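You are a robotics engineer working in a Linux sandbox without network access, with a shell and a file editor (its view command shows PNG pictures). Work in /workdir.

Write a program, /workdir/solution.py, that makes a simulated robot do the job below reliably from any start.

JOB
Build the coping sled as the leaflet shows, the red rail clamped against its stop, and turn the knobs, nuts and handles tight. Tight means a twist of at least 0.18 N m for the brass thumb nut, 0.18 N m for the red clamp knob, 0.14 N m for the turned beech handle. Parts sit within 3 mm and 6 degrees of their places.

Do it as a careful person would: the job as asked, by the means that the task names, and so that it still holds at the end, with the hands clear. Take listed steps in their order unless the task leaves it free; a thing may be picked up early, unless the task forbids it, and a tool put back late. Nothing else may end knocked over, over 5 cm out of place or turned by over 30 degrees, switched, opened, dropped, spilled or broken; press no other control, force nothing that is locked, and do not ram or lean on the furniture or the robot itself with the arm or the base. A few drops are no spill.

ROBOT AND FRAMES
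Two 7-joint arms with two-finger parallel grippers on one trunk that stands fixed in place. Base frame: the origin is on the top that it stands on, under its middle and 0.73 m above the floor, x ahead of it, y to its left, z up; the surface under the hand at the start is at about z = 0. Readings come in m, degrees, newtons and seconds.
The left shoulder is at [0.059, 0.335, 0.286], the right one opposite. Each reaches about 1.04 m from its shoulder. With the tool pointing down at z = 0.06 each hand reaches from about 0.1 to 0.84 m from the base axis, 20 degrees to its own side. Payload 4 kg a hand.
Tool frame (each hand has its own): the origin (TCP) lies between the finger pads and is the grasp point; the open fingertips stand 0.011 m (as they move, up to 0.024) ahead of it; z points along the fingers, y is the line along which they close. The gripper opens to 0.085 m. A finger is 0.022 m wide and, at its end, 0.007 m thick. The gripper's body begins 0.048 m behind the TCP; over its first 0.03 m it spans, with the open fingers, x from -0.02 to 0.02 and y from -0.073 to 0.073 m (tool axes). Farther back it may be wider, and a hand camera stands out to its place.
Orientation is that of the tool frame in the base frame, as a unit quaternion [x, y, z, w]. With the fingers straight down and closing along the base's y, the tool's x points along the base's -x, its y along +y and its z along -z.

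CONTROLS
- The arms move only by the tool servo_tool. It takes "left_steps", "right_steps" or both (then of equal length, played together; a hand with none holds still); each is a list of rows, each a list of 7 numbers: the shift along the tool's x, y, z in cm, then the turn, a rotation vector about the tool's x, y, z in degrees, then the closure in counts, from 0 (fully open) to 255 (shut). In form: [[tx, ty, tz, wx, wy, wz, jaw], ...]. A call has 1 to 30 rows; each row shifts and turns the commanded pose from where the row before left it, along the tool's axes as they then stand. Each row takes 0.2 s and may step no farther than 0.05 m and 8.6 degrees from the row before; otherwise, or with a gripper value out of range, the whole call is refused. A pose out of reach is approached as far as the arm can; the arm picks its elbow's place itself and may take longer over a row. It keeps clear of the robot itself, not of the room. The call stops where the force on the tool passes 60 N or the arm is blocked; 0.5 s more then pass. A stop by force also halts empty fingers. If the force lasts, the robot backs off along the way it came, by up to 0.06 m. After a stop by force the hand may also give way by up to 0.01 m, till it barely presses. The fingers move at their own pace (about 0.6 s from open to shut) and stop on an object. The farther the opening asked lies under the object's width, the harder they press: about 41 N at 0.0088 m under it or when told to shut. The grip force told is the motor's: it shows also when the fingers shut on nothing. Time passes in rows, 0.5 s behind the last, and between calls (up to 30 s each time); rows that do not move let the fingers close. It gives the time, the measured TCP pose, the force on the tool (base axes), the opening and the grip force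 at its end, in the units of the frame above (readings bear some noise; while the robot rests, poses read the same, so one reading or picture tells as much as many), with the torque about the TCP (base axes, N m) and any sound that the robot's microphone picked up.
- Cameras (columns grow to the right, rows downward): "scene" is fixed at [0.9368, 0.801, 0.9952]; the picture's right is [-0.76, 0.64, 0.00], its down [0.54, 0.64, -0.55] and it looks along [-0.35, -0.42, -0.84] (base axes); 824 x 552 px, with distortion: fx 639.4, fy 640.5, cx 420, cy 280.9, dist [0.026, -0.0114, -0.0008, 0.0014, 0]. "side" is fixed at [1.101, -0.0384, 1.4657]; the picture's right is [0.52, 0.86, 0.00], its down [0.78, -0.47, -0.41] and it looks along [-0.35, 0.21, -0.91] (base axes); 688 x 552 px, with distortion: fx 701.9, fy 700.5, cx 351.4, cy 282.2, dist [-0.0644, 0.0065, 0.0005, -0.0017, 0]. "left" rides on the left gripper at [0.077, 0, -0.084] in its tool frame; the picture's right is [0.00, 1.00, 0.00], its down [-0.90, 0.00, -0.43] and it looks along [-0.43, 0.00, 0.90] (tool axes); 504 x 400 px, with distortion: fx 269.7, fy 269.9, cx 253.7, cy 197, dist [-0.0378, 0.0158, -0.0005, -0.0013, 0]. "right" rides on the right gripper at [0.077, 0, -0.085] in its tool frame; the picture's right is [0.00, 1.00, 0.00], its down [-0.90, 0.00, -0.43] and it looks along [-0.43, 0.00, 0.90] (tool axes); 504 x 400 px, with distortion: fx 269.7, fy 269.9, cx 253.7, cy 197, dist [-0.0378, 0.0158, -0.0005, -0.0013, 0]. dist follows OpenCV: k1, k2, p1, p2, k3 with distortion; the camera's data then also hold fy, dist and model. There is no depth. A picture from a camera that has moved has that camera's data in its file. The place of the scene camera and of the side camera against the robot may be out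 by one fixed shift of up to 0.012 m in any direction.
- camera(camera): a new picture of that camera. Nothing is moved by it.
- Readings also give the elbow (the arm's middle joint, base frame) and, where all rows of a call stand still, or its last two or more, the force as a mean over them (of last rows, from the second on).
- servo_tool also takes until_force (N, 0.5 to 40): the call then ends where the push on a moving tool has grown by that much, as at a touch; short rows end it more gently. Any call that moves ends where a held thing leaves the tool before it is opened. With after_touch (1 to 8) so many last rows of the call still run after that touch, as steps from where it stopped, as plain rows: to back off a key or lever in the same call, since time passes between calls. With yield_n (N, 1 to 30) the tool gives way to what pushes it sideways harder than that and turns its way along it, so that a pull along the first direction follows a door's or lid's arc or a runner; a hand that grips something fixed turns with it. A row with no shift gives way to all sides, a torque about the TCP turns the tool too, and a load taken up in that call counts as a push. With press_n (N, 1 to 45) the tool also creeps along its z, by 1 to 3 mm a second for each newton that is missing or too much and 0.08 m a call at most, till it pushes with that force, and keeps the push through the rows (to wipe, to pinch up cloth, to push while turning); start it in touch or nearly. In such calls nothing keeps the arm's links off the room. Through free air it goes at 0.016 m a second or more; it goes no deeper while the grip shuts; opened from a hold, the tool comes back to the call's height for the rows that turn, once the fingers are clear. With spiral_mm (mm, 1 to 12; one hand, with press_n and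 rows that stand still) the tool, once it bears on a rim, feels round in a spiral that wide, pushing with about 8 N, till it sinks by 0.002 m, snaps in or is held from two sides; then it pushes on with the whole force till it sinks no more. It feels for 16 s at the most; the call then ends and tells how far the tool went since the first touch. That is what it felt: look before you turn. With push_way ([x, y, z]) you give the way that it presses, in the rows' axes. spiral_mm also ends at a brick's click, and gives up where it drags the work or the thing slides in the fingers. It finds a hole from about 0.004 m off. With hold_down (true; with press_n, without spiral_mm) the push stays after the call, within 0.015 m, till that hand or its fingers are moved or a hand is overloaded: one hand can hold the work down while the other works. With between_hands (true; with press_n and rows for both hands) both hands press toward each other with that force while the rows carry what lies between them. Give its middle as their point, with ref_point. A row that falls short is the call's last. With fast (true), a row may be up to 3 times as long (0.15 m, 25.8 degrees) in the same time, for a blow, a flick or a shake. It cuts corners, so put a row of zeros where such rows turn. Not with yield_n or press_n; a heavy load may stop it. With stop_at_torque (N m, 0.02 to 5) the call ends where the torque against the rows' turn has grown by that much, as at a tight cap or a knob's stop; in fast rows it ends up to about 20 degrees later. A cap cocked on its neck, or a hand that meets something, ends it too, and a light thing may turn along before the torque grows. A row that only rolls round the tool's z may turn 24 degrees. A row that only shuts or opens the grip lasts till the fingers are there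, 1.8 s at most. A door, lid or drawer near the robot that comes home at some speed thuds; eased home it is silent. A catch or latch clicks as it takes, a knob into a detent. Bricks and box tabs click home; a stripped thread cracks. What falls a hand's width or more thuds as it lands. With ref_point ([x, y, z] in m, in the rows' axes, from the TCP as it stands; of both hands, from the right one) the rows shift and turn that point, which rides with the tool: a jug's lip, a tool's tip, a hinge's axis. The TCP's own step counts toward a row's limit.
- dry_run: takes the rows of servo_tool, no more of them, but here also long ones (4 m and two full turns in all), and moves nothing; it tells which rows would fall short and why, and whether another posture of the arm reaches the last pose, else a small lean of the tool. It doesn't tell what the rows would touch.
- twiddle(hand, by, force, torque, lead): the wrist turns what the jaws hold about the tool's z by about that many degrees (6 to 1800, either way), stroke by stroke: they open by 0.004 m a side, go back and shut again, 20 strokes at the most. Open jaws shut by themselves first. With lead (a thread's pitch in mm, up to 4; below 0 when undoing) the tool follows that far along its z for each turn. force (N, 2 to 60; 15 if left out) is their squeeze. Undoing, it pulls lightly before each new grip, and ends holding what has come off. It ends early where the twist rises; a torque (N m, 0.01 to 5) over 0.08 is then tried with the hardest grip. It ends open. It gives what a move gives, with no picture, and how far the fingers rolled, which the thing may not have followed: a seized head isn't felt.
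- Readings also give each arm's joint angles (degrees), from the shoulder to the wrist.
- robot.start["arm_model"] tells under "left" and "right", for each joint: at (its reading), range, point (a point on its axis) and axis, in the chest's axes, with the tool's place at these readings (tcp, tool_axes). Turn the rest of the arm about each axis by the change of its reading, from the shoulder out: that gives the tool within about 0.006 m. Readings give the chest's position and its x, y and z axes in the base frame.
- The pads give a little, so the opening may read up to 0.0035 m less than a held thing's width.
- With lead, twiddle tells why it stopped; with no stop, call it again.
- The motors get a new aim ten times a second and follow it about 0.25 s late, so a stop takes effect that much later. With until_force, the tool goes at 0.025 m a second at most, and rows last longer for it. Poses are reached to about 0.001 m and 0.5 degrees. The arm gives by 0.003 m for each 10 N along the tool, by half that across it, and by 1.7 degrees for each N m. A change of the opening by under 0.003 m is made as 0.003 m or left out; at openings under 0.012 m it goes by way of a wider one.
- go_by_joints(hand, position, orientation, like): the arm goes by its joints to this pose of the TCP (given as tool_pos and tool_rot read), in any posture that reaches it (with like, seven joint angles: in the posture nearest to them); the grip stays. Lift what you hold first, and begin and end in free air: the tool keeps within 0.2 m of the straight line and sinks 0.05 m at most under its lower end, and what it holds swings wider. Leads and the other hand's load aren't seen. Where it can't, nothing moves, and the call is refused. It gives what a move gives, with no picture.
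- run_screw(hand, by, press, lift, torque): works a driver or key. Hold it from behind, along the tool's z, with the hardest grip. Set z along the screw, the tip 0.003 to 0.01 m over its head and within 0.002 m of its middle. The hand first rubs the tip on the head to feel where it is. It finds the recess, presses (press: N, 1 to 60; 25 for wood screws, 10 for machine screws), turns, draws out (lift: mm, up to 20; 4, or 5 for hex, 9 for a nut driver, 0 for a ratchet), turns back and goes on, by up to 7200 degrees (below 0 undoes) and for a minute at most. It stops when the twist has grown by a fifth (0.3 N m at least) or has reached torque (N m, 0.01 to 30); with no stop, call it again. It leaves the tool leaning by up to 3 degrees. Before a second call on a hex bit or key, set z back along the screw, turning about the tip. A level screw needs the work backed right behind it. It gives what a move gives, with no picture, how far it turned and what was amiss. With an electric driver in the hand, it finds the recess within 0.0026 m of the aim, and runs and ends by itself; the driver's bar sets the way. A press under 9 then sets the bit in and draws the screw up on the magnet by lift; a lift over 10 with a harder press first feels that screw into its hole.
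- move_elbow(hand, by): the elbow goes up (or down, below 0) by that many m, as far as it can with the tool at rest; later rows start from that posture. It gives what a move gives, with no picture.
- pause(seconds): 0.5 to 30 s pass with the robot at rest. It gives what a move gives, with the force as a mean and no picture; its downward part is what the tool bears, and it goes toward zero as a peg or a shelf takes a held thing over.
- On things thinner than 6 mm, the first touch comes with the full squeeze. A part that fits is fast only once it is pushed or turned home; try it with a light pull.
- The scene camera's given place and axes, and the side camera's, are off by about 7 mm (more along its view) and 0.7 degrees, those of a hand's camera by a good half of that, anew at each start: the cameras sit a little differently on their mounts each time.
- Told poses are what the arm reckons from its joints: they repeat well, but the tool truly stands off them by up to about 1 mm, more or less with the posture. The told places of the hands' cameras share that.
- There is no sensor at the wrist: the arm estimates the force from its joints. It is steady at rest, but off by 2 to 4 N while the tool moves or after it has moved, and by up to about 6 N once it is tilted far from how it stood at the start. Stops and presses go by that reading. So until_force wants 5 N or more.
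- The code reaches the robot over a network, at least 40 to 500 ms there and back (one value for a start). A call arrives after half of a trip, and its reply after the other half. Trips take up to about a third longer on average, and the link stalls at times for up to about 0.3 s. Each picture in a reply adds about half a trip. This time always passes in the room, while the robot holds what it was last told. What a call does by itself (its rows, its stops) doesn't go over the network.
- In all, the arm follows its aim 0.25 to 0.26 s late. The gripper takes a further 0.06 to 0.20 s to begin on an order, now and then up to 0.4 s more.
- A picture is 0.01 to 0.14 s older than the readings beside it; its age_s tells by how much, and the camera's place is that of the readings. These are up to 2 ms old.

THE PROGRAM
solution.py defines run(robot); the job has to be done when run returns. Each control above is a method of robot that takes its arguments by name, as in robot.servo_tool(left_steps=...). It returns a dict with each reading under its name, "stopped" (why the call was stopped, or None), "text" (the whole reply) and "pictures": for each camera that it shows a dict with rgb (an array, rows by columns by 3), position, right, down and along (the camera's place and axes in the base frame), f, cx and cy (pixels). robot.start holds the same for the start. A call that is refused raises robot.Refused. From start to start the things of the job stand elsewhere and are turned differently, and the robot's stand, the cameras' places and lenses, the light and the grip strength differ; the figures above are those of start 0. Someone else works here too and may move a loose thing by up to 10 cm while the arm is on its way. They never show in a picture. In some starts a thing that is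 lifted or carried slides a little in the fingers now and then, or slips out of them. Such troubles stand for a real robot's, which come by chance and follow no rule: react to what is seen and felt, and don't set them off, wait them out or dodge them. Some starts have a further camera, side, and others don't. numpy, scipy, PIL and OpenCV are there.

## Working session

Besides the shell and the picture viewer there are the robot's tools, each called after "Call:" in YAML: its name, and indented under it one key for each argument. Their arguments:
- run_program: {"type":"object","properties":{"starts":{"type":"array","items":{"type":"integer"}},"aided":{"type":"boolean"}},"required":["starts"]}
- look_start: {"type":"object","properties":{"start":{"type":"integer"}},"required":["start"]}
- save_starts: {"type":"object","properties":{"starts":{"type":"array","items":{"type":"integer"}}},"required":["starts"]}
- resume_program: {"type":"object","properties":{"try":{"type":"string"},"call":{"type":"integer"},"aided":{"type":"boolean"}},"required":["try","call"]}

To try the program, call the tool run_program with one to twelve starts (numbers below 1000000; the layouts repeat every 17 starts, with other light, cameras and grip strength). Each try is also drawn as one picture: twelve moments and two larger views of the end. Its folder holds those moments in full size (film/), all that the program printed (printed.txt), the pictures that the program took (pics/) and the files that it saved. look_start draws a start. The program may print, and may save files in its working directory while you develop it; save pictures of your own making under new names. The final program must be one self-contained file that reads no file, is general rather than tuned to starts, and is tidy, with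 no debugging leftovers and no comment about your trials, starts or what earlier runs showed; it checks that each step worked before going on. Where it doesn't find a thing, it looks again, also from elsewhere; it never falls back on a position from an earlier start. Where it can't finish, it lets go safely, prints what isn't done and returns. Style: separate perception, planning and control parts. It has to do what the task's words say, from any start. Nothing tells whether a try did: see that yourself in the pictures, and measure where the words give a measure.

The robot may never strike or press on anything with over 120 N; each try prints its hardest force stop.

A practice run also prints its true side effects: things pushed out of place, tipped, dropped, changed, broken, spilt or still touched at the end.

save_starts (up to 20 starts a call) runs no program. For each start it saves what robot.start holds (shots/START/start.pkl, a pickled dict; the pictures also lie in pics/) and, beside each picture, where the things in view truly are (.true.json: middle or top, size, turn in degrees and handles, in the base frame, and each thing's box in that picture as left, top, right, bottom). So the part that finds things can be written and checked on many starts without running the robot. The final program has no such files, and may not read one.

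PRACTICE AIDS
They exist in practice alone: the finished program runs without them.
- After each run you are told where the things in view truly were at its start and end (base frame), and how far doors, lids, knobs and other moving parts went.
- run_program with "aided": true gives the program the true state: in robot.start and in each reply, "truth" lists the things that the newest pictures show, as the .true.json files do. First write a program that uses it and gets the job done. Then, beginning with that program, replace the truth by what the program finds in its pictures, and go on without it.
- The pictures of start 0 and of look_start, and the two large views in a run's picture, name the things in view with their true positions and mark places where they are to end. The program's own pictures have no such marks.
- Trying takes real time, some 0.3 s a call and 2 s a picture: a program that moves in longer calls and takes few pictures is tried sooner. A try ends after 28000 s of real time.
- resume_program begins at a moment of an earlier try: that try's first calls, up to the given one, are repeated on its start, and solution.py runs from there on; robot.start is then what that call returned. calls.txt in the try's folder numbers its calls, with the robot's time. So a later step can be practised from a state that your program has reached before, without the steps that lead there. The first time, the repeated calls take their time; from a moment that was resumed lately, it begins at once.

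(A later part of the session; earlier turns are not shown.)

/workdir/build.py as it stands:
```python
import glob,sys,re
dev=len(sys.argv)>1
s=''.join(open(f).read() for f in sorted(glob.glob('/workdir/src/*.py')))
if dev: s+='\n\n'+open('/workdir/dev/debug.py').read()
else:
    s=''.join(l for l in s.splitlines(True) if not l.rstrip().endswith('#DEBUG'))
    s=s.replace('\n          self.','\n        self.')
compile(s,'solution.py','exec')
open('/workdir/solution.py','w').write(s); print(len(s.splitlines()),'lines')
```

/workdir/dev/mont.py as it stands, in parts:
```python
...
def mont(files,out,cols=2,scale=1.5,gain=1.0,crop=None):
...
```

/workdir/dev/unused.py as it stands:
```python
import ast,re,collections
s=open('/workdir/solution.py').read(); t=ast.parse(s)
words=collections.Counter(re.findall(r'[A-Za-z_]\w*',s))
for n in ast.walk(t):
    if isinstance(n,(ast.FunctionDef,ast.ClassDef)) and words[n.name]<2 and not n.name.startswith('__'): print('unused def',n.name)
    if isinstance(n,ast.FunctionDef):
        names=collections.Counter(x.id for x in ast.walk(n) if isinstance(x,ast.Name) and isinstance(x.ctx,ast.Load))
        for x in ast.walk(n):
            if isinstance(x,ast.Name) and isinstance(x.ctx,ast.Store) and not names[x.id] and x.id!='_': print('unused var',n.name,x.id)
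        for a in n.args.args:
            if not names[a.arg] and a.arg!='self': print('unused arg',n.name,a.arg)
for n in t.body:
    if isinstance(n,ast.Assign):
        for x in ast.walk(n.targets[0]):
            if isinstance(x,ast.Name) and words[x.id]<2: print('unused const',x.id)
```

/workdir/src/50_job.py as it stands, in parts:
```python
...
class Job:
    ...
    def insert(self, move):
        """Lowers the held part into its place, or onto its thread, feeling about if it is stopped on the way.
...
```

View /workdir/runs/020_start40/film.png

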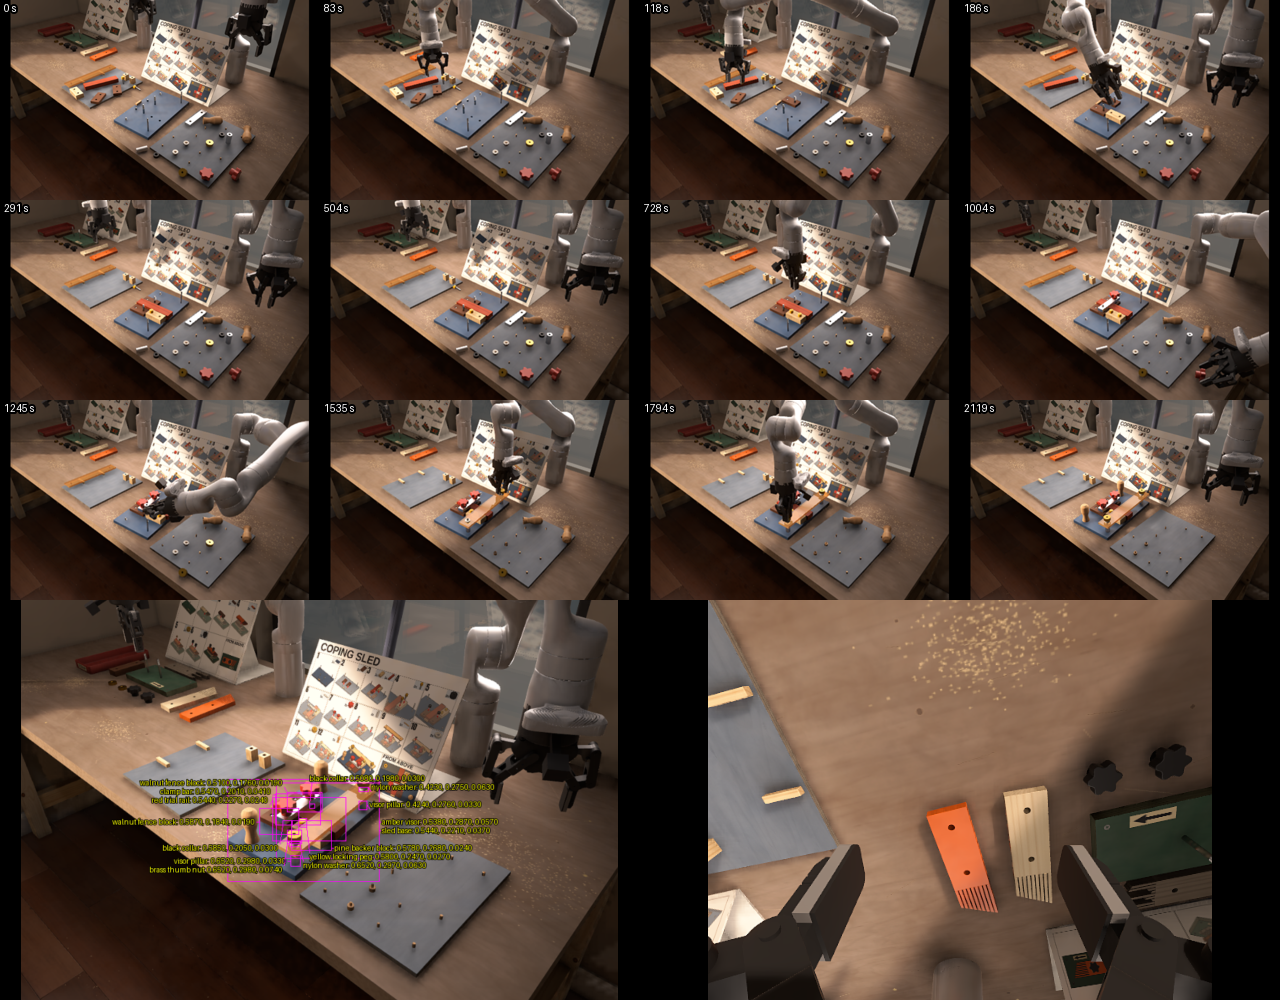

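```bash
cd /workdir; ls runs/020_start40 | grep -v '^v[0-9]' | head -30; ls runs/020_start40/film; cat src/40_arm.py
```

```text
calls.txt
film
film.png
log.txt
pics
printed.txt
snap001.pkl
snap002.pkl
snap003.pkl
snap004.pkl
snap005.pkl
snap006.pkl
snap007.pkl
snap008.pkl
snap009.pkl
snap010.pkl
snap011.pkl
snap012.pkl
snap013.pkl
snap014.pkl
snap015.pkl
snap016.pkl
snap017.pkl
snap018.pkl
snap019.pkl
snap020.pkl
snap021.pkl
snap043.pkl
snap065.pkl
snap087.pkl
00_0s.png
01_83s.png
02_118s.png
03_186s.png
04_291s.png
05_504s.png
06_728s.png
07_1004s.png
08_1245s.png
09_1535s.png
10_1794s.png
11_2119s.png


# ======================================================================================================================
# Control
# ======================================================================================================================

SQUEEZE = 0.012  # how far under a part's width the jaws are told to close
LEAN = 0.0045  # so much of the arm's give presses with some 9 N, which keeps the loose base from turning along
SEATED, TIGHT = 0.3, 0.5  # N m: the rise that stops a stroke, and a twist beyond any doubt
DOUBT = 0.1  # N m: how far one reading of the twist is commonly off
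STILL = np.zeros(6)


def along(shift):
    return np.array([0, 0, shift, 0, 0, 0])


def rolling(degrees, shift=0.0):
    """Steps that roll the tool about its axis while it advances."""
    count = max(int(np.ceil(abs(degrees) / 23.9)), 1)
    return [np.array([0, 0, shift, 0, 0, degrees]) / count] * count


class Mishap(Exception):
    """Something isn't as the plan took it to be; the spot tells where to look."""

    def __init__(self, what, spot):
        super().__init__(what)
        self.spot = spot


class Arm:
    """One arm with its hand and its camera. Its poses are given in the frame that the scene is known in."""

    def __init__(self, robot, hand):
        self.robot, self.hand, self.reply = robot, hand, robot.start
        self.mount = None
        self.correction = Pose()  # from the pose that the arm tells to where its last picture showed it to be
        self.opening = FULL_OPENING
        self.load = None  # the part that it holds, with its pose in the tool's frame
        self.parked = False
        self.view = None  # its latest

    def reading(self, name):
        return np.array(self.reply[f"{self.hand}_{name}"], float)

    @property
    def told(self):
        return Pose(Rotation.from_quat(self.reading("tool_rot")).as_matrix(), self.reading("tool_pos"))

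    @property
    def pose(self):
        return self.correction @ self.told

    @property
    def width(self):
        return float(self.reading("width"))

    @property
    def roll(self):
        return self.reading("joint angles")[6] * (1 if self.hand == "left" else -1)

    @property
    def twist(self):
        """The torque against turning a part in, while the tool points down."""
        return self.reading("torque")[2]

    def look(self):
        picture = self.robot.camera(camera=self.hand)["pictures"][self.hand]
        self.mount = self.mount or Mount(self.told.inverse() @ camera_pose(picture))
        self.view = View(picture, self.mount, round(self.width, 4), self.load)
        return self.view

    def stand_by(self, view):
        """Takes over where a view that was just fitted shows the tool to be."""
        self.correction = view.tool @ self.told.inverse()

    def play(self, steps, openings=None, **options):
        """Plays steps (shift in metres, turn in degrees), each with its opening; tells whether they were stopped."""
        jaws = 255 * (1 - np.array(openings or [self.opening] * len(steps)) / FULL_OPENING)
        sums = np.cumsum([STILL, *steps], axis=0) * np.repeat([100, 1], 3)  # rounded as sums, so that nothing adds up
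        rows = [[*step.tolist(), int(np.clip(round(jaw), 0, 255))]
                for step, jaw in zip(np.diff(sums.round(2), axis=0), jaws)]
        for first in range(0, len(rows), 30):
            self.reply = self.robot.servo_tool(**{f"{self.hand}_steps": rows[first:first + 30]}, **options)
            if self.load and self.width < self.opening + SQUEEZE / 3:
                name, self.load, self.opening = self.load.name, None, self.width + 0.008
                raise Mishap(f"the {name} slipped out", self.pose.t)
            if self.reply["stopped"]:
                return True
        return False

    def follow(self, path, **options):
        """Goes through the poses, a row or more to each, and comes to rest."""
        steps, here = [], self.pose
        for k in range(len(path.t)):
            leg = sweep(here, path[k], shift=0.049)
            for j in range(len(leg.t)):
                step, here = here.inverse() @ leg[j], leg[j]
                steps.append(np.r_[step.t, Rotation.from_matrix(step.R).as_rotvec(degrees=True)])
        return self.play(steps + [STILL], **options)

    def glide(self, target):
        return self.follow(sweep(self.pose, target, shift=0.03))

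    def settle(self, target, within=0.0003):
        """Moves to a pose close by and corrects what the joints' friction leaves."""
        for _ in range(3):
            miss = target.step_from(self.pose)
            if np.linalg.norm(miss[3:]) < within and np.linalg.norm(miss[:3]) < 8 * within:
                break
            self.glide(target)

    def feel(self, target, force, gently=False):
        """Goes straight down to a pose unless something is in the way; gives the height that is left."""
        for _ in range(3):
            before, start = self.reading("contact_force"), self.pose
            path = sweep(start, target, shift=0.002 if gently else 0.005 if start.t[2] - target.t[2] < 0.13 else 0.01)
            stopped = self.follow(path, until_force=force)
            moved = np.linalg.norm(self.pose.t - start.t)
            if not stopped or moved < 0.001 or np.linalg.norm(self.reading("contact_force") - before) > force / 2:
                break
        return self.pose.t[2] - target.t[2]

    def open(self, opening):
        self.load, self.opening = None, min(opening, FULL_OPENING)
        self.play([STILL])

    def shut_on(self, width):
        """Grips; tells whether something of this width is between the pads."""
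        self.opening = max(width - SQUEEZE, 0)
        self.play([STILL] * 2)
        return -0.004 < self.width - width < 0.0028

    def lift_elbow(self, within=0.12):
        """Brings the elbow back over the arm after rolls have swung it aside."""
        if np.linalg.norm(self.reading("elbow") - Posture(self.hand, self.pose).elbow) > within:
            with contextlib.suppress(self.robot.Refused):
                self.reply = self.robot.move_elbow(hand=self.hand, by=0.3)

    def stroke(self, degrees, pitch):
        """Leans on the held part and rolls it along its thread; tells whether a rising torque stopped that."""
        return self.play([along(LEAN), *rolling(degrees, pitch * degrees / 360)], stop_at_torque=SEATED)

    def regrip(self, rise, degrees, width):
        """Lets go of a part on its thread, rolls back and grips it again."""
        steps = [along(-rise), STILL, *rolling(-degrees), STILL, STILL]
        self.play(steps, [width + 0.012] * (len(steps) - 1) + [self.opening])

    def tighten(self, idle):
        """Leans on the held part and turns it on in small steps. Gives how many signs of a tight part it met: two
        for a twist beyond doubt, one for many small ones as where the pads slip. Idle is the twist without a load."""
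        self.play([along(LEAN)])
        evidence = 0.0
        twists = []  #DEBUG
        for _ in range(12):
            self.play(rolling(4))
            evidence += self.twist - idle - DOUBT
            twists.append(self.twist - idle)  #DEBUG
            if self.twist - idle > TIGHT or not -7 * DOUBT < evidence < 14 * DOUBT:
                break
        dbg('   twists', np.round(twists, 2), 'idle', round(idle, 2), 'ev', round(evidence, 2), self.reading("contact_force"))  #DEBUG
        return 2 if self.twist - idle > TIGHT else int(evidence > 5 * DOUBT)
```

```bash
cd /workdir; cp -r src data/src_ctx8_start; python3 build.py; wc -l solution.py; awk 'length>120' solution.py | wc -l; python3 dev/unused.py; grep -n 'dbg\|DEBUG\|CFG\|open(\|pickle\|json' solution.py | head; head -40 solution.py
```

```text
2264 lines
2264 solution.py
0
1924:    def open(self, opening):
2069:            arm.open(move.width + 2 * move.take_gap)
2080:        arm.open(move.width + 2 * move.leave_gap)
2250:                arm.open(arm.width + 0.008)
"""Builds the coping sled of the leaflet with two arms and their hand cameras.

The file has five parts: geometry (shapes of the kit and of the hand), perception (where things are),
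planning (how to take and set them), control (how the arms move and feel) and the job itself.
Lengths are in metres unless a name or a comment says otherwise; shapes are drawn in millimetres.
"""
import collections
import contextlib
import functools
import itertools
from dataclasses import dataclass, field, replace

import cv2
import numpy as np
from scipy import ndimage
from scipy.spatial import ConvexHull
from scipy.spatial.transform import Rotation


# ======================================================================================================================
# Geometry
# ======================================================================================================================

MM = 0.001
EAST, NORTH, UP = np.eye(3)


def unit(v):
    v = np.asarray(v, float)
    return v / (np.linalg.norm(v, axis=-1, keepdims=True) + 1e-12)


def turn(axis, degrees):
    """Rotation matrix about an axis."""
    return Rotation.from_rotvec(unit(axis) * np.radians(degrees)).as_matrix()


def angle_between(a, b):
    return np.degrees(np.arctan2(np.linalg.norm(np.cross(a, b), axis=-1), np.sum(a * b, axis=-1)))
```

Call:
run_program:
  starts: [34,35,38,41]

```text
start 34: the program ran to its end; ended at 1474 s after 830 calls; force stops 0; side effects: none; picture: runs/021_start34/film.png
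truly, at the start (base frame, m): sled base middle [0.565, 0.226, 0.037], turned 176.0 degrees; amber visor middle [0.563, -0.251, 0.023], turned -174.0 degrees; red trial rail middle [0.49, -0.182, 0.02], turned 96.0 degrees; pine backer block middle [0.64, -0.154, 0.02], turned -88.0 degrees; clamp bar middle [0.514, 0.393, 0.015], turned 16.0 degrees; walnut fence block middle [0.656, -0.012, 0.014], turned 167.0 degrees; yellow locking peg middle [0.451, -0.077, 0.032], turned -86.0 degrees; black collar middle [0.687, 0.384, 0.014], turned 89.0 degrees; visor pillar middle [0.424, 0.548, 0.029], turned -170.0 degrees; nylon washer middle [0.688, 0.444, 0.02], turned 89.0 degrees; walnut fence block middle [0.541, -0.088, 0.015], turned 96.0 degrees; yellow locking peg middle [0.55, -0.042, 0.031], turned 175.0 degrees; black collar middle [0.426, 0.392, 0.014], turned 80.0 degrees; visor pillar middle [0.707, 0.629, 0.008], turned 1.0 degrees; nylon washer middle [0.628, 0.445, 0.02], turned 89.0 degrees; brass thumb nut middle [0.627, 0.482, 0.017], turned -5.0 degrees
truly, at the end (base frame, m): sled base middle [0.567, 0.229, 0.037], turned 174.0 degrees; amber visor middle [0.562, 0.164, 0.057], turned -5.0 degrees; red trial rail middle [0.567, 0.223, 0.024], turned -5.0 degrees; pine backer block middle [0.525, 0.19, 0.024], turned -7.0 degrees; clamp bar middle [0.57, 0.249, 0.041], turned -6.0 degrees; walnut fence block middle [0.61, 0.266, 0.019], turned -6.0 degrees; yellow locking peg middle [0.523, 0.169, 0.027], turned -88.0 degrees; black collar middle [0.608, 0.245, 0.03], turned 77.0 degrees; visor pillar middle [0.675, 0.153, 0.033], turned 138.0 degrees; nylon washer middle [0.675, 0.152, 0.063], turned 49.0 degrees; walnut fence block middle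 [0.533, 0.273, 0.019], turned 175.0 degrees; yellow locking peg middle [0.527, 0.21, 0.027], turned -176.0 degrees; black collar middle [0.531, 0.252, 0.03], turned 33.0 degrees; visor pillar middle [0.446, 0.174, 0.033], turned -73.0 degrees; nylon washer middle [0.447, 0.175, 0.063], turned 1.0 degrees; brass thumb nut middle [0.446, 0.174, 0.074], turned -117.0 degrees
Looking again: the knob isn't gripped.
The sled is built.

start 35: the program ran to its end; ended at 1791 s after 1012 calls; force stops 0; side effects: none; picture: runs/021_start35/film.png
truly, at the start (base frame, m): sled base middle [0.51, 0.187, 0.037], turned 91.0 degrees; amber visor middle [0.542, -0.235, 0.023], turned 179.0 degrees; red trial rail middle [0.479, -0.156, 0.02], turned 89.0 degrees; pine backer block middle [0.661, -0.169, 0.02], turned -78.0 degrees; clamp bar middle [0.465, 0.387, 0.015], turned -180.0 degrees; walnut fence block middle [0.685, -0.089, 0.015], turned -66.0 degrees; yellow locking peg middle [0.386, -0.11, 0.012], turned -88.0 degrees; black collar middle [0.711, 0.566, 0.011], turned -89.0 degrees; visor pillar middle [0.594, 0.397, 0.029], turned -33.0 degrees; nylon washer middle [0.67, 0.45, 0.02], turned 90.0 degrees; walnut fence block middle [0.557, -0.034, 0.015], turned -1.0 degrees; yellow locking peg middle [0.481, -0.055, 0.031], turned 98.0 degrees; black collar middle [0.502, 0.549, 0.014], turned -169.0 degrees; visor pillar middle [0.552, 0.395, 0.029], turned -64.0 degrees; nylon washer middle [0.61, 0.45, 0.02], turned 90.0 degrees; brass thumb nut middle [0.715, 0.477, 0.01], turned -169.0 degrees
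truly, at the end (base frame, m): sled base middle [0.518, 0.188, 0.037], turned 92.0 degrees; amber visor middle [0.452, 0.186, 0.057], turned -88.0 degrees; red trial rail middle [0.512, 0.188, 0.024], turned 92.0 degrees; pine backer block middle [0.473, 0.225, 0.024], turned -88.0 degrees; clamp bar middle [0.538, 0.19, 0.041], turned 92.0 degrees; walnut fence block middle [0.558, 0.228, 0.019], turned -88.0 degrees; yellow locking peg middle [0.453, 0.225, 0.027], turned 82.0 degrees; black collar middle [0.537, 0.227, 0.03], turned 136.0 degrees; visor pillar middle [0.455, 0.071, 0.033], turned -69.0 degrees; nylon washer middle [0.455, 0.072, 0.063], turned 52.0 degrees; walnut fence block middle [0.56, 0.151, 0.019], turned 92.0 degrees; yellow locking peg middle [0.494, 0.226, 0.027], turned 130.0 degrees; black collar middle [0.539, 0.15, 0.03], turned 32.0 degrees; visor pillar middle [0.449, 0.301, 0.033], turned -68.0 degrees; nylon washer middle [0.448, 0.301, 0.063], turned 61.0 degrees; brass thumb nut middle [0.448, 0.301, 0.074], turned 137.0 degrees
The sled is built.

start 38: the program ran to its end; ended at 1420 s after 804 calls; force stops 0; side effects: none; picture: runs/021_start38/film.png
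truly, at the start (base frame, m): sled base middle [0.49, 0.174, 0.037], turned 93.0 degrees; amber visor middle [0.546, -0.215, 0.023], turned 180.0 degrees; red trial rail middle [0.481, -0.138, 0.02], turned 90.0 degrees; pine backer block middle [0.656, -0.158, 0.02], turned -89.0 degrees; clamp bar middle [0.464, 0.411, 0.015], turned -167.0 degrees; walnut fence block middle [0.692, -0.084, 0.015], turned 70.0 degrees; yellow locking peg middle [0.479, -0.062, 0.031], turned -8.0 degrees; black collar middle [0.548, 0.519, 0.014], turned -97.0 degrees; visor pillar middle [0.416, 0.509, 0.029], turned 30.0 degrees; nylon washer middle [0.677, 0.48, 0.02], turned 86.0 degrees; walnut fence block middle [0.542, -0.05, 0.015], turned 90.0 degrees; yellow locking peg middle [0.683, 0.003, 0.031], turned -165.0 degrees; black collar middle [0.575, 0.423, 0.014], turned -129.0 degrees; visor pillar middle [0.417, 0.559, 0.029], turned 145.0 degrees; nylon washer middle [0.617, 0.484, 0.02], turned 86.0 degrees; brass thumb nut middle [0.697, 0.54, 0.017], turned 69.0 degrees
truly, at the end (base frame, m): sled base middle [0.493, 0.177, 0.037], turned 95.0 degrees; amber visor middle [0.427, 0.172, 0.057], turned -86.0 degrees; red trial rail middle [0.486, 0.177, 0.024], turned 95.0 degrees; pine backer block middle [0.447, 0.213, 0.024], turned -85.0 degrees; clamp bar middle [0.513, 0.179, 0.041], turned 95.0 degrees; walnut fence block middle [0.53, 0.219, 0.019], turned 95.0 degrees; yellow locking peg middle [0.468, 0.214, 0.027], turned 50.0 degrees; black collar middle [0.516, 0.141, 0.03], turned -121.0 degrees; visor pillar middle [0.436, 0.057, 0.033], turned -33.0 degrees; nylon washer middle [0.418, 0.287, 0.063], turned 65.0 degrees; walnut fence block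 middle [0.537, 0.143, 0.019], turned 94.0 degrees; yellow locking peg middle [0.426, 0.211, 0.027], turned -124.0 degrees; black collar middle [0.51, 0.217, 0.03], turned 85.0 degrees; visor pillar middle [0.418, 0.287, 0.033], turned 104.0 degrees; nylon washer middle [0.436, 0.057, 0.063], turned 30.0 degrees; brass thumb nut middle [0.418, 0.287, 0.074], turned 13.0 degrees
Looking again: the handle or the base isn't where it was.
The sled is built.

start 41: the program ran to its end; ended at 1949 s after 975 calls; force stops 0; side effects: none; picture: runs/021_start41/film.png
truly, at the start (base frame, m): sled base middle [0.545, 0.179, 0.037], turned 89.0 degrees; amber visor middle [0.556, -0.227, 0.023], turned -180.0 degrees; red trial rail middle [0.49, -0.15, 0.02], turned 90.0 degrees; pine backer block middle [0.698, -0.141, 0.02], turned 86.0 degrees; clamp bar middle [0.465, 0.387, 0.015], turned 180.0 degrees; walnut fence block middle [0.631, -0.06, 0.015], turned 24.0 degrees; yellow locking peg middle [0.406, -0.095, 0.031], turned -127.0 degrees; black collar middle [0.554, 0.427, 0.014], turned -142.0 degrees; visor pillar middle [0.399, 0.619, 0.02], turned 129.0 degrees; nylon washer middle [0.67, 0.45, 0.02], turned 90.0 degrees; walnut fence block middle [0.522, -0.028, 0.015], turned -54.0 degrees; yellow locking peg middle [0.624, -0.127, 0.031], turned 60.0 degrees; black collar middle [0.602, 0.559, 0.014], turned -65.0 degrees; visor pillar middle [0.431, 0.553, 0.029], turned 171.0 degrees; nylon washer middle [0.61, 0.45, 0.02], turned 90.0 degrees; brass thumb nut middle [0.695, 0.536, 0.017], turned -124.0 degrees
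truly, at the end (base frame, m): sled base middle [0.543, 0.179, 0.037], turned 89.0 degrees; amber visor middle [0.478, 0.181, 0.057], turned -91.0 degrees; red trial rail middle [0.537, 0.179, 0.024], turned 89.0 degrees; pine backer block middle [0.502, 0.218, 0.024], turned 89.0 degrees; clamp bar middle [0.563, 0.178, 0.041], turned 89.0 degrees; walnut fence block middle [0.585, 0.217, 0.019], turned 88.0 degrees; yellow locking peg middle [0.522, 0.218, 0.027], turned -86.0 degrees; black collar middle [0.564, 0.217, 0.03], turned 57.0 degrees; visor pillar middle [0.48, 0.296, 0.033], turned 133.0 degrees; nylon washer middle [0.475, 0.066, 0.063], turned 51.0 degrees; walnut fence block middle [0.584, 0.14, 0.019], turned 89.0 degrees; yellow locking peg middle [0.48, 0.219, 0.027], turned 95.0 degrees; black collar middle [0.563, 0.14, 0.03], turned -172.0 degrees; visor pillar middle [0.475, 0.065, 0.033], turned 109.0 degrees; nylon washer middle [0.48, 0.296, 0.063], turned 82.0 degrees; brass thumb nut middle [0.48, 0.296, 0.074], turned -165.0 degrees
Looking again: the collar isn't gripped.
Looking again: the visor slipped out.
The sled is built.
```

```bash
cd /workdir; ls runs/021_start34/pics | tail -8; ls runs/021_start34/pics | wc -l; cat dev/mont.py; ls dev; sed -n 1,179p src/14_kit.py
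```

```text
882_left.json
882_left.png
884_left.json
884_left.png
886_left.json
886_left.png
888_left.json
888_left.png
276
import sys, cv2, numpy as np
def mont(files,out,cols=2,scale=1.5,gain=1.0,crop=None):
    ims=[]
    for f in files:
        im=cv2.imread(f) if isinstance(f,str) else f
        if crop: im=im[crop[1]:crop[3],crop[0]:crop[2]]
        im=cv2.resize(im,None,fx=scale,fy=scale,interpolation=cv2.INTER_CUBIC if scale>1 else cv2.INTER_AREA)
        if gain!=1: im=np.clip(im*gain,0,255).astype(np.uint8)
        if isinstance(f,str): cv2.putText(im,f.split('/')[-1][:-4],(4,14),0,0.5,(0,255,255),1)
        ims.append(im)
    h=max(i.shape[0] for i in ims); w=max(i.shape[1] for i in ims)
    ims=[cv2.copyMakeBorder(i,0,h-i.shape[0],0,w-i.shape[1],0) for i in ims]
    while len(ims)%cols: ims.append(np.zeros_like(ims[0]))
    cv2.imwrite(out,np.vstack([np.hstack(ims[k:k+cols]) for k in range(0,len(ims),cols)]))
if __name__=='__main__':
    mont(sys.argv[4:],sys.argv[1],int(sys.argv[2]),float(sys.argv[3]))
__pycache__
add.py
basic.py
c1.py
c2.py
c3.py
c4.py
cfg.json
debug.py
dims.json
dims.py
draw.py
e1.py
exp.py
lg.sh
lib.py
mont.py
o.png
ortho.py
p1.py
p2.py
p3.py
p4.py
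p5.py
p6.py
p7.py
p8.py
p9.py
pshapes.py
rp.py
st1.py
st2.py
st3.py
sub.py
t1.py
t10.py
t2.py
t3.py
t4.py
t5.py
t6.py
t7.py
t8.py
t9.py
u1.py
u2.py
u3.py
u4.out
u4.py
u5.py
u6.py
unused.py
viz.py

BASE_TOP, MAT_TOP = 12.0, 8.5  # mm
CLAMP_STUDS = [(side * 38.5, -20) for side in (-1, 1)]
DOWELS = [(side * 38.5, -62) for side in (-1, 1)]
VISOR_STUDS = [(side * 115, 66) for side in (-1, 1)]
HANDLE_STUDS = [(side * 115, -48) for side in (-1, 1)]
PEG_HOLES = [(38.5, 22), (38.5, 64)]
MAT_PINS = {16.5: [(120, -95), (60, -95), (120, 25), (60, 25), (115, 92), (35, 92), (-110, 25), (-110, 92)],
            20.5: [(120, -35), (60, -35), (0, -35), (-60, -35)]}  # by the height of their tops


def base_shape():
    shape = Shape().box((289.6, 179.6, BASE_TOP), (0, 0, BASE_TOP / 2)).box((31.8, 9.8, 10), (0, -82, 17))
    for places, radius, top in ((CLAMP_STUDS, 3.5, 56), (DOWELS, 3.5, 21.5), (VISOR_STUDS, 2.8, 74),
                                (HANDLE_STUDS, 3.3, 24)):
        for at in places:
            shape.lathe([(BASE_TOP, radius), (top - 1, radius), (top, radius - 0.6)], at, rims=(1,))
    for at in PEG_HOLES:
        shape.hole(4.0, BASE_TOP, 1, at)
    return shape


def pin_mat_shape():
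    shape = Shape().box((309.6, 249.6, MAT_TOP), (0, 0, MAT_TOP / 2))
    for top, places in MAT_PINS.items():
        for at in places:
            shape.cylinder(2.3, MAT_TOP, top, at, rims=(1,))
    return shape


def block_mat_shape():
    shape = Shape().box((309.6, 249.6, MAT_TOP), (0, 0, MAT_TOP / 2))
    for y in (50, 100):
        shape.box((22, 22, 32), (-110, y, MAT_TOP + 16)).hole(4.1, MAT_TOP + 32, 1, (-110, y))
    for x in (-60, 60):
        shape.add_block((x - 5, x + 5), (-122, -68), (MAT_TOP, 18.5))
    return shape


def leaflet_shape():
    """A card that leans back from its foot, with the room behind it and the frames of its lowest pictures."""
    face, across, up = axes = turn(NORTH, -30).T
    shape = Shape().box((3, 420, 297), up * 153 - face * 1.5, axes)
    shape.add_solid([(x, y, z) for y in (-208, 208) for x, z in ((-3, 0), (-151, 0), (-151, 256))])
    frames = [((y, 12), (y, 100)) for y in (-121, -41, 80)] + [((y, 15), (y, 83)) for y in (85, 195)]
    frames += [((-201, 100), (201, 100)), ((85, 15), (195, 15)), ((85, 83), (195, 83))]
    for start, end in np.array(frames) @ (across, up):
        shape.add_creases(np.linspace(start, end, 16), unit(end - start), face, face, 50, 50)
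    return shape


def block_shape(size, hole_radius=0.0, hole_y=0.0):
    shape = Shape(spacing=4.0).box(size)
    for side in (-1, 1) if hole_radius else ():
        shape.bore(hole_radius, size[2], (0, side * hole_y))
    return shape


def ring_shape(radius, height, hole_radius):
    return Shape().cylinder(radius, -height / 2, height / 2).bore(hole_radius, height)


def knob_shape():
    shape = Shape(coloured=4).star(18.2, 2.65, 0.4, 13.1)
    return shape.cylinder(10.9, -13.1, 0.4, rims=(-1,)).hole(4.3, -13.1, -1)


def nut_shape():
    return Shape(coloured=2).cylinder(13.1, -3, 8).cylinder(7.5, -8, -3, rims=(-1,)).bore(2.7, 16)


def peg_shape():
    shape = Shape().cylinder(7.7, 9.2, 21.5).cylinder(3.7, -19.5, 9.2, rims=(-1,))
    return shape.lathe([(-21.5, 2.6), (-19.5, 3.7)], rims=())


def handle_shape():
    shape = Shape(coloured=2).lathe([(-14.4, 10.1), (6.4, 15.8), (26, 16), (31.3, 14.8), (37.6, 7.7)], rims=(1,))
    return shape.lathe([(-37.6, 14.7), (-14.4, 10.1)], rims=(-1,)).hole(4.4, -37.6, -1)


@dataclass
class Kind:
    """A sort of thing. Blocks are long along y, round things stand along z."""
    shape: Shape
    colour: str
    form: str  # "round", "block", or "board" for what stands level on the bench and isn't picked up
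    count: int = 1
    either_way_up: bool = False
    clear_score: float = 0.62  # a find that scores this much needs no second opinion
    lying: float = 90  # the tilt at which it comes to rest when it falls over
    lobes: int = 24  # how many turns about z leave it the same
    least_score: float = 0.36  # if it scores less where it should be, it is not there

    def __post_init__(self):
        if self.form == "block":
            self.either_way_up, self.lobes = True, 2

    @property
    def rolls(self):
        return self.lobes == 24

    @property
    def height(self):
        return np.ptp(self.shape.corners[:, 2])


KINDS = {
    "base": Kind(base_shape(), "blue", "board"),
    "pin mat": Kind(pin_mat_shape(), "mat", "board"),
    "block mat": Kind(block_mat_shape(), "mat", "board"),
    "leaflet": Kind(leaflet_shape(), "paper", "board"),
    "visor": Kind(block_shape((47.7, 280, 7.7), 3.4, 115), "amber", "block"),
    "rail": Kind(block_shape((36.1, 166, 21.4)), "orange", "block"),
    "fence": Kind(block_shape((39.9, 76, 11.6), 4.0, 21), "walnut", "block", 2),
    "backer": Kind(block_shape((36.1, 76, 21.6), 4.0, 21), "pine", "block"),
    "bar": Kind(block_shape((26, 115.2, 11.5), 4.1, 38.5), "metal", "block"),
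    "knob": Kind(knob_shape(), "red", "round", 2, clear_score=0.52, lying=58, lobes=6),
    "handle": Kind(handle_shape(), "beech", "round", 2, clear_score=0.55, lying=88),
    "nut": Kind(nut_shape(), "brass", "round", 2, lying=44),
    "peg": Kind(peg_shape(), "yellow", "round", 2, clear_score=0.55, lying=82),
    "collar": Kind(ring_shape(10, 9.8, 4.5), "black", "round", 2, True),
    "washer": Kind(ring_shape(10, 4.8, 3.8), "white", "round", 2, True),
    "pillar": Kind(ring_shape(9, 40, 3.4), "metal", "round", 2, True, 0.55, least_score=0.29),
}


@dataclass(eq=False)
class Place:
    """Where a part belongs, in the frame of the sled's base and in millimetres."""
    name: str
    at: tuple  # the part's middle
    height: float
    travel: float  # from where it first meets its studs, holes or neighbours down to its seat
    drop: float = 0  # how far it may be left to slide down by itself
    yaw: float = 0
    pitch: float = 0  # of its thread
    turns: float = 0  # that take it down its thread
    slide: float = 0  # it is lowered so far short of its stop, along the base's y, and then pushed up to it

    @property
    def pose(self):
        return Pose(turn(UP, self.yaw), np.r_[self.at, self.height] * MM)

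    def upright(self, on_base, height):
        """A pose near this one that stands upright over the place, at a height."""
        return Pose(swing(on_base.axis, UP) @ on_base.R, np.r_[self.pose.t[:2], height])

    def misses(self, on_base):
        """How far a pose lies aside of the place and above it (mm), and by how many degrees it is turned."""
        kind, offset = KINDS[self.name], self.pose.local(on_base.t) / MM
        tilt = min(on_base.tilt, 180 - on_base.tilt) if kind.either_way_up else on_base.tilt
        yaw = wrap(2 * (heading(on_base.R[:, 1]) - heading(self.pose.R[:, 1]))) / 2 if kind.form == "block" else 0
        return np.hypot(*offset[:2]), offset[2], np.hypot(tilt, yaw)

    def seats(self, on_base):
        aside, above, turned = self.misses(on_base)
        return np.hypot(aside, above) < 2.4 and turned < (2.5 if KINDS[self.name].form == "block" else 5)

    def threads(self, on_base):
        """Whether a part in this pose sits on the place's threaded stud, at any height."""
        aside, above, turned = self.misses(on_base)
        return self.pitch and aside < 5 and -3 < above < self.travel + 2 and turned < 10


LEAFLET = [
    *(Place("fence", (x, -41), 18.6, travel=43.4, drop=3) for x, _ in CLAMP_STUDS),
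    Place("backer", (38.5, 43), 23.6, travel=0),
    Place("rail", (0, 6), 23.6, travel=12, slide=2),
    *(Place("peg", at, 25.9, travel=30.2, drop=13) for at in PEG_HOLES),
    *(Place("collar", at, 29.6, travel=31.4, drop=14) for at in CLAMP_STUDS),
    Place("bar", (0, -20), 40.6, travel=21.4, drop=3, yaw=90),
    *(Place("knob", at, 59.7, travel=9.4, pitch=1.25, turns=6) for at in CLAMP_STUDS),
    *(Place("pillar", at, 32.6, travel=61.4, drop=14) for at in VISOR_STUDS),
    Place("visor", (0, 66), 56.6, travel=21.4, drop=3, yaw=90),
    *(Place("washer", at, 63.1, travel=13.4, drop=9) for at in VISOR_STUDS),
    *(Place("nut", at, 73.6, travel=8.4, pitch=1.0, turns=6) for at in VISOR_STUDS),
    *(Place("handle", at, 50.2, travel=11.4, pitch=1.25, turns=3) for at in HANDLE_STUDS),
]
```

```bash
cd /workdir; ls runs/021_start34 runs/021_start34/film; cat runs/021_start34/printed.txt | head; cat > dev/last.py <<'E'
import sys, glob, cv2
sys.path.insert(0,'/workdir/dev')
from mont import mont
out=sys.argv[1]; files=[]
for r in sys.argv[2:]:
    f=sorted(glob.glob(f'/workdir/runs/{r}/pics/*_left.png'), key=lambda p:int(p.split('/')[-1].split('_')[0]))
    files+=f[-4:][:3]
mont(files,out,3,1.0)
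E
python3 dev/last.py /tmp/last.png 021_start34 021_start35 021_start38 021_start41
```

```text
runs/021_start34:
calls.txt
film
film.png
pics
printed.txt
solution.py

runs/021_start34/film:
00_0s.png
01_40s.png
02_114s.png
03_162s.png
04_228s.png
05_352s.png
06_497s.png
07_773s.png
08_906s.png
09_1060s.png
10_1307s.png
11_1474s.png
Looking again: the knob isn't gripped.
The sled is built.
```

View /tmp/last.png

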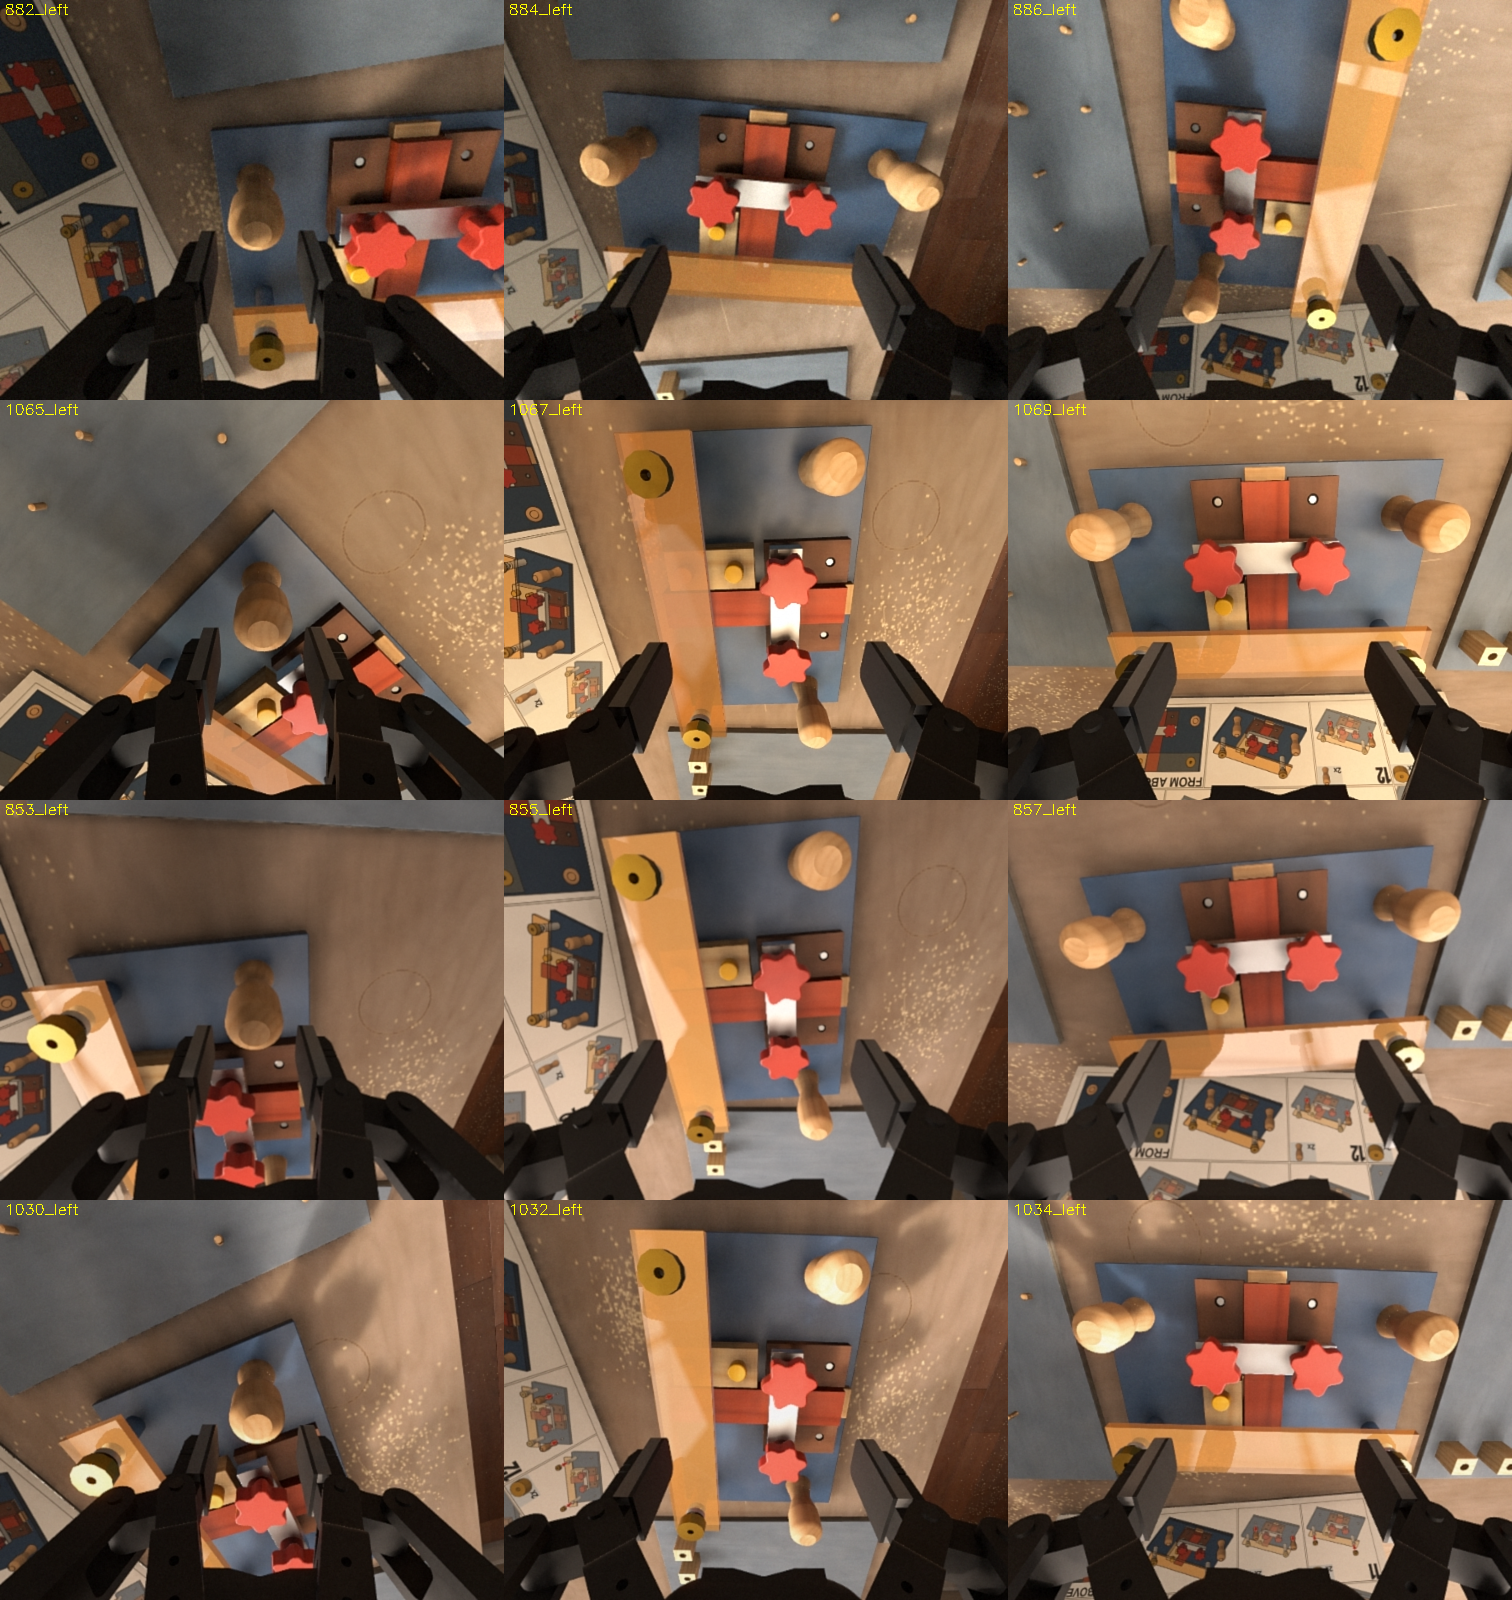

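```bash
cd /workdir; cat > dev/truth.py <<'E'
import sys,re,numpy as np
P={'walnut fence block':[(-38.5,-41,18.6,0),(38.5,-41,18.6,0)],'pine backer block':[(38.5,43,23.6,0)],'red trial rail':[(0,6,23.6,0)],
'yellow locking peg':[(38.5,22,26.5,None),(38.5,64,26.5,None)],'black collar':[(-38.5,-20,29.6,None),(38.5,-20,29.6,None)],'clamp bar':[(0,-20,40.6,0)],
'visor pillar':[(-115,66,32.6,None),(115,66,32.6,None)],'amber visor':[(0,66,56.6,0)],'nylon washer':[(-115,66,63.1,None),(115,66,63.1,None)],'brass thumb nut':[(-115,66,73.6,None),(115,66,73.6,None)]}
for line in sys.stdin:
    if 'middle' not in line: continue
    tag=line.split(':')[0]
    it=re.findall(r'([a-z ]+) middle \[([^\]]+)\], turned ([-\d.]+)',line.split(':',1)[1])
    it=[(n.strip(),np.array(eval(p))*1000,float(a)) for n,p,a in it]
    b=[x for x in it if x[0]=='sled base'][0]
    best=None
    for da in np.arange(-0.5,0.51,0.1):
        a=np.radians(b[2]+da); R=np.array([[np.cos(a),np.sin(a)],[-np.sin(a),np.cos(a)]]); out=[]
        for n,p,t in it:
            if n not in P: continue
            l=np.r_[R@(p-b[1])[:2],p[2]]
            q=min(P[n],key=lambda q:np.linalg.norm(l-q[:3]))
            out.append((np.linalg.norm(l-q[:3]),n,abs((t-b[2]+90)%180-90) if q[3] is not None else 0))
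        s=sum(o[0]**2 for o in out)
        if best is None or s<best[0]: best=(s,out)
    out=best[1]
    print(tag,len(out),'parts; worst %.1f mm (%s); worst turn %.0f'%(max(out)[0],max(out)[1],max(o[2] for o in out)),'; rail %.1f'%[o[0] for o in out if 'rail' in o[1]][0])
E
python3 dev/truth.py <<'E'
34: sled base middle [0.567, 0.229, 0.037], turned 174.0 degrees; amber visor middle [0.562, 0.164, 0.057], turned -5.0 degrees; red trial rail middle [0.567, 0.223, 0.024], turned -5.0 degrees; pine backer block middle [0.525, 0.19, 0.024], turned -7.0 degrees; clamp bar middle [0.57, 0.249, 0.041], turned -6.0 degrees; walnut fence block middle [0.61, 0.266, 0.019], turned -6.0 degrees; yellow locking peg middle [0.523, 0.169, 0.027], turned -88.0 degrees; black collar middle [0.608, 0.245, 0.03], turned 77.0 degrees; visor pillar middle [0.675, 0.153, 0.033], turned 138.0 degrees; nylon washer middle [0.675, 0.152, 0.063], turned 49.0 degrees; walnut fence block middle [0.533, 0.273, 0.019], turned 175.0 degrees; yellow locking peg middle [0.527, 0.21, 0.027], turned -176.0 degrees; black collar middle [0.531, 0.252, 0.03], turned 33.0 degrees; visor pillar middle [0.446, 0.174, 0.033], turned -73.0 degrees; nylon washer middle [0.447, 0.175, 0.063], turned 1.0 degrees; brass thumb nut middle [0.446, 0.174, 0.074], turned -117.0 degrees
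35: sled base middle [0.518, 0.188, 0.037], turned 92.0 degrees; amber visor middle [0.452, 0.186, 0.057], turned -88.0 degrees; red trial rail middle [0.512, 0.188, 0.024], turned 92.0 degrees; pine backer block middle [0.473, 0.225, 0.024], turned -88.0 degrees; clamp bar middle [0.538, 0.19, 0.041], turned 92.0 degrees; walnut fence block middle [0.558, 0.228, 0.019], turned -88.0 degrees; yellow locking peg middle [0.453, 0.225, 0.027], turned 82.0 degrees; black collar middle [0.537, 0.227, 0.03], turned 136.0 degrees; visor pillar middle [0.455, 0.071, 0.033], turned -69.0 degrees; nylon washer middle [0.455, 0.072, 0.063], turned 52.0 degrees; walnut fence block middle [0.56, 0.151, 0.019], turned 92.0 degrees; yellow locking peg middle [0.494, 0.226, 0.027], turned 130.0 degrees; black collar middle [0.539, 0.15, 0.03], turned 32.0 degrees; visor pillar middle [0.449, 0.301, 0.033], turned -68.0 degrees; nylon washer middle [0.448, 0.301, 0.063], turned 61.0 degrees; brass thumb nut middle [0.448, 0.301, 0.074], turned 137.0 degrees
38: sled base middle [0.493, 0.177, 0.037], turned 95.0 degrees; amber visor middle [0.427, 0.172, 0.057], turned -86.0 degrees; red trial rail middle [0.486, 0.177, 0.024], turned 95.0 degrees; pine backer block middle [0.447, 0.213, 0.024], turned -85.0 degrees; clamp bar middle [0.513, 0.179, 0.041], turned 95.0 degrees; walnut fence block middle [0.53, 0.219, 0.019], turned 95.0 degrees; yellow locking peg middle [0.468, 0.214, 0.027], turned 50.0 degrees; black collar middle [0.516, 0.141, 0.03], turned -121.0 degrees; visor pillar middle [0.436, 0.057, 0.033], turned -33.0 degrees; nylon washer middle [0.418, 0.287, 0.063], turned 65.0 degrees; walnut fence block middle [0.537, 0.143, 0.019], turned 94.0 degrees; yellow locking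 peg middle [0.426, 0.211, 0.027], turned -124.0 degrees; black collar middle [0.51, 0.217, 0.03], turned 85.0 degrees; visor pillar middle [0.418, 0.287, 0.033], turned 104.0 degrees; nylon washer middle [0.436, 0.057, 0.063], turned 30.0 degrees; brass thumb nut middle [0.418, 0.287, 0.074], turned 13.0 degrees
41: sled base middle [0.543, 0.179, 0.037], turned 89.0 degrees; amber visor middle [0.478, 0.181, 0.057], turned -91.0 degrees; red trial rail middle [0.537, 0.179, 0.024], turned 89.0 degrees; pine backer block middle [0.502, 0.218, 0.024], turned 89.0 degrees; clamp bar middle [0.563, 0.178, 0.041], turned 89.0 degrees; walnut fence block middle [0.585, 0.217, 0.019], turned 88.0 degrees; yellow locking peg middle [0.522, 0.218, 0.027], turned -86.0 degrees; black collar middle [0.564, 0.217, 0.03], turned 57.0 degrees; visor pillar middle [0.48, 0.296, 0.033], turned 133.0 degrees; nylon washer middle [0.475, 0.066, 0.063], turned 51.0 degrees; walnut fence block middle [0.584, 0.14, 0.019], turned 89.0 degrees; yellow locking peg middle [0.48, 0.219, 0.027], turned 95.0 degrees; black collar middle [0.563, 0.14, 0.03], turned -172.0 degrees; visor pillar middle [0.475, 0.065, 0.033], turned 109.0 degrees; nylon washer middle [0.48, 0.296, 0.063], turned 82.0 degrees; brass thumb nut middle [0.48, 0.296, 0.074], turned -165.0 degrees
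E
sed -n '400,412p' runs/021_start34/calls.txt | cut -c1-220
```

```text
34 15 parts; worst 1.5 mm (amber visor); worst turn 1 ; rail 0.7
35 15 parts; worst 1.5 mm (clamp bar); worst turn 0 ; rail 0.4
38 15 parts; worst 1.2 mm (walnut fence block); worst turn 1 ; rail 1.2
41 15 parts; worst 1.3 mm (pine backer block); worst turn 1 ; rail 0.4
400 698.7 s servo_tool
401 699.7 s servo_tool
402 701.4 s servo_tool
403 704.6 s servo_tool
404 705.5 s servo_tool
405 706.7 s servo_tool
406 707.6 s servo_tool
407 707.7 s camera
408 711.2 s servo_tool
409 714.6 s servo_tool
410 714.7 s camera
411 717.7 s servo_tool
412 717.8 s camera
```

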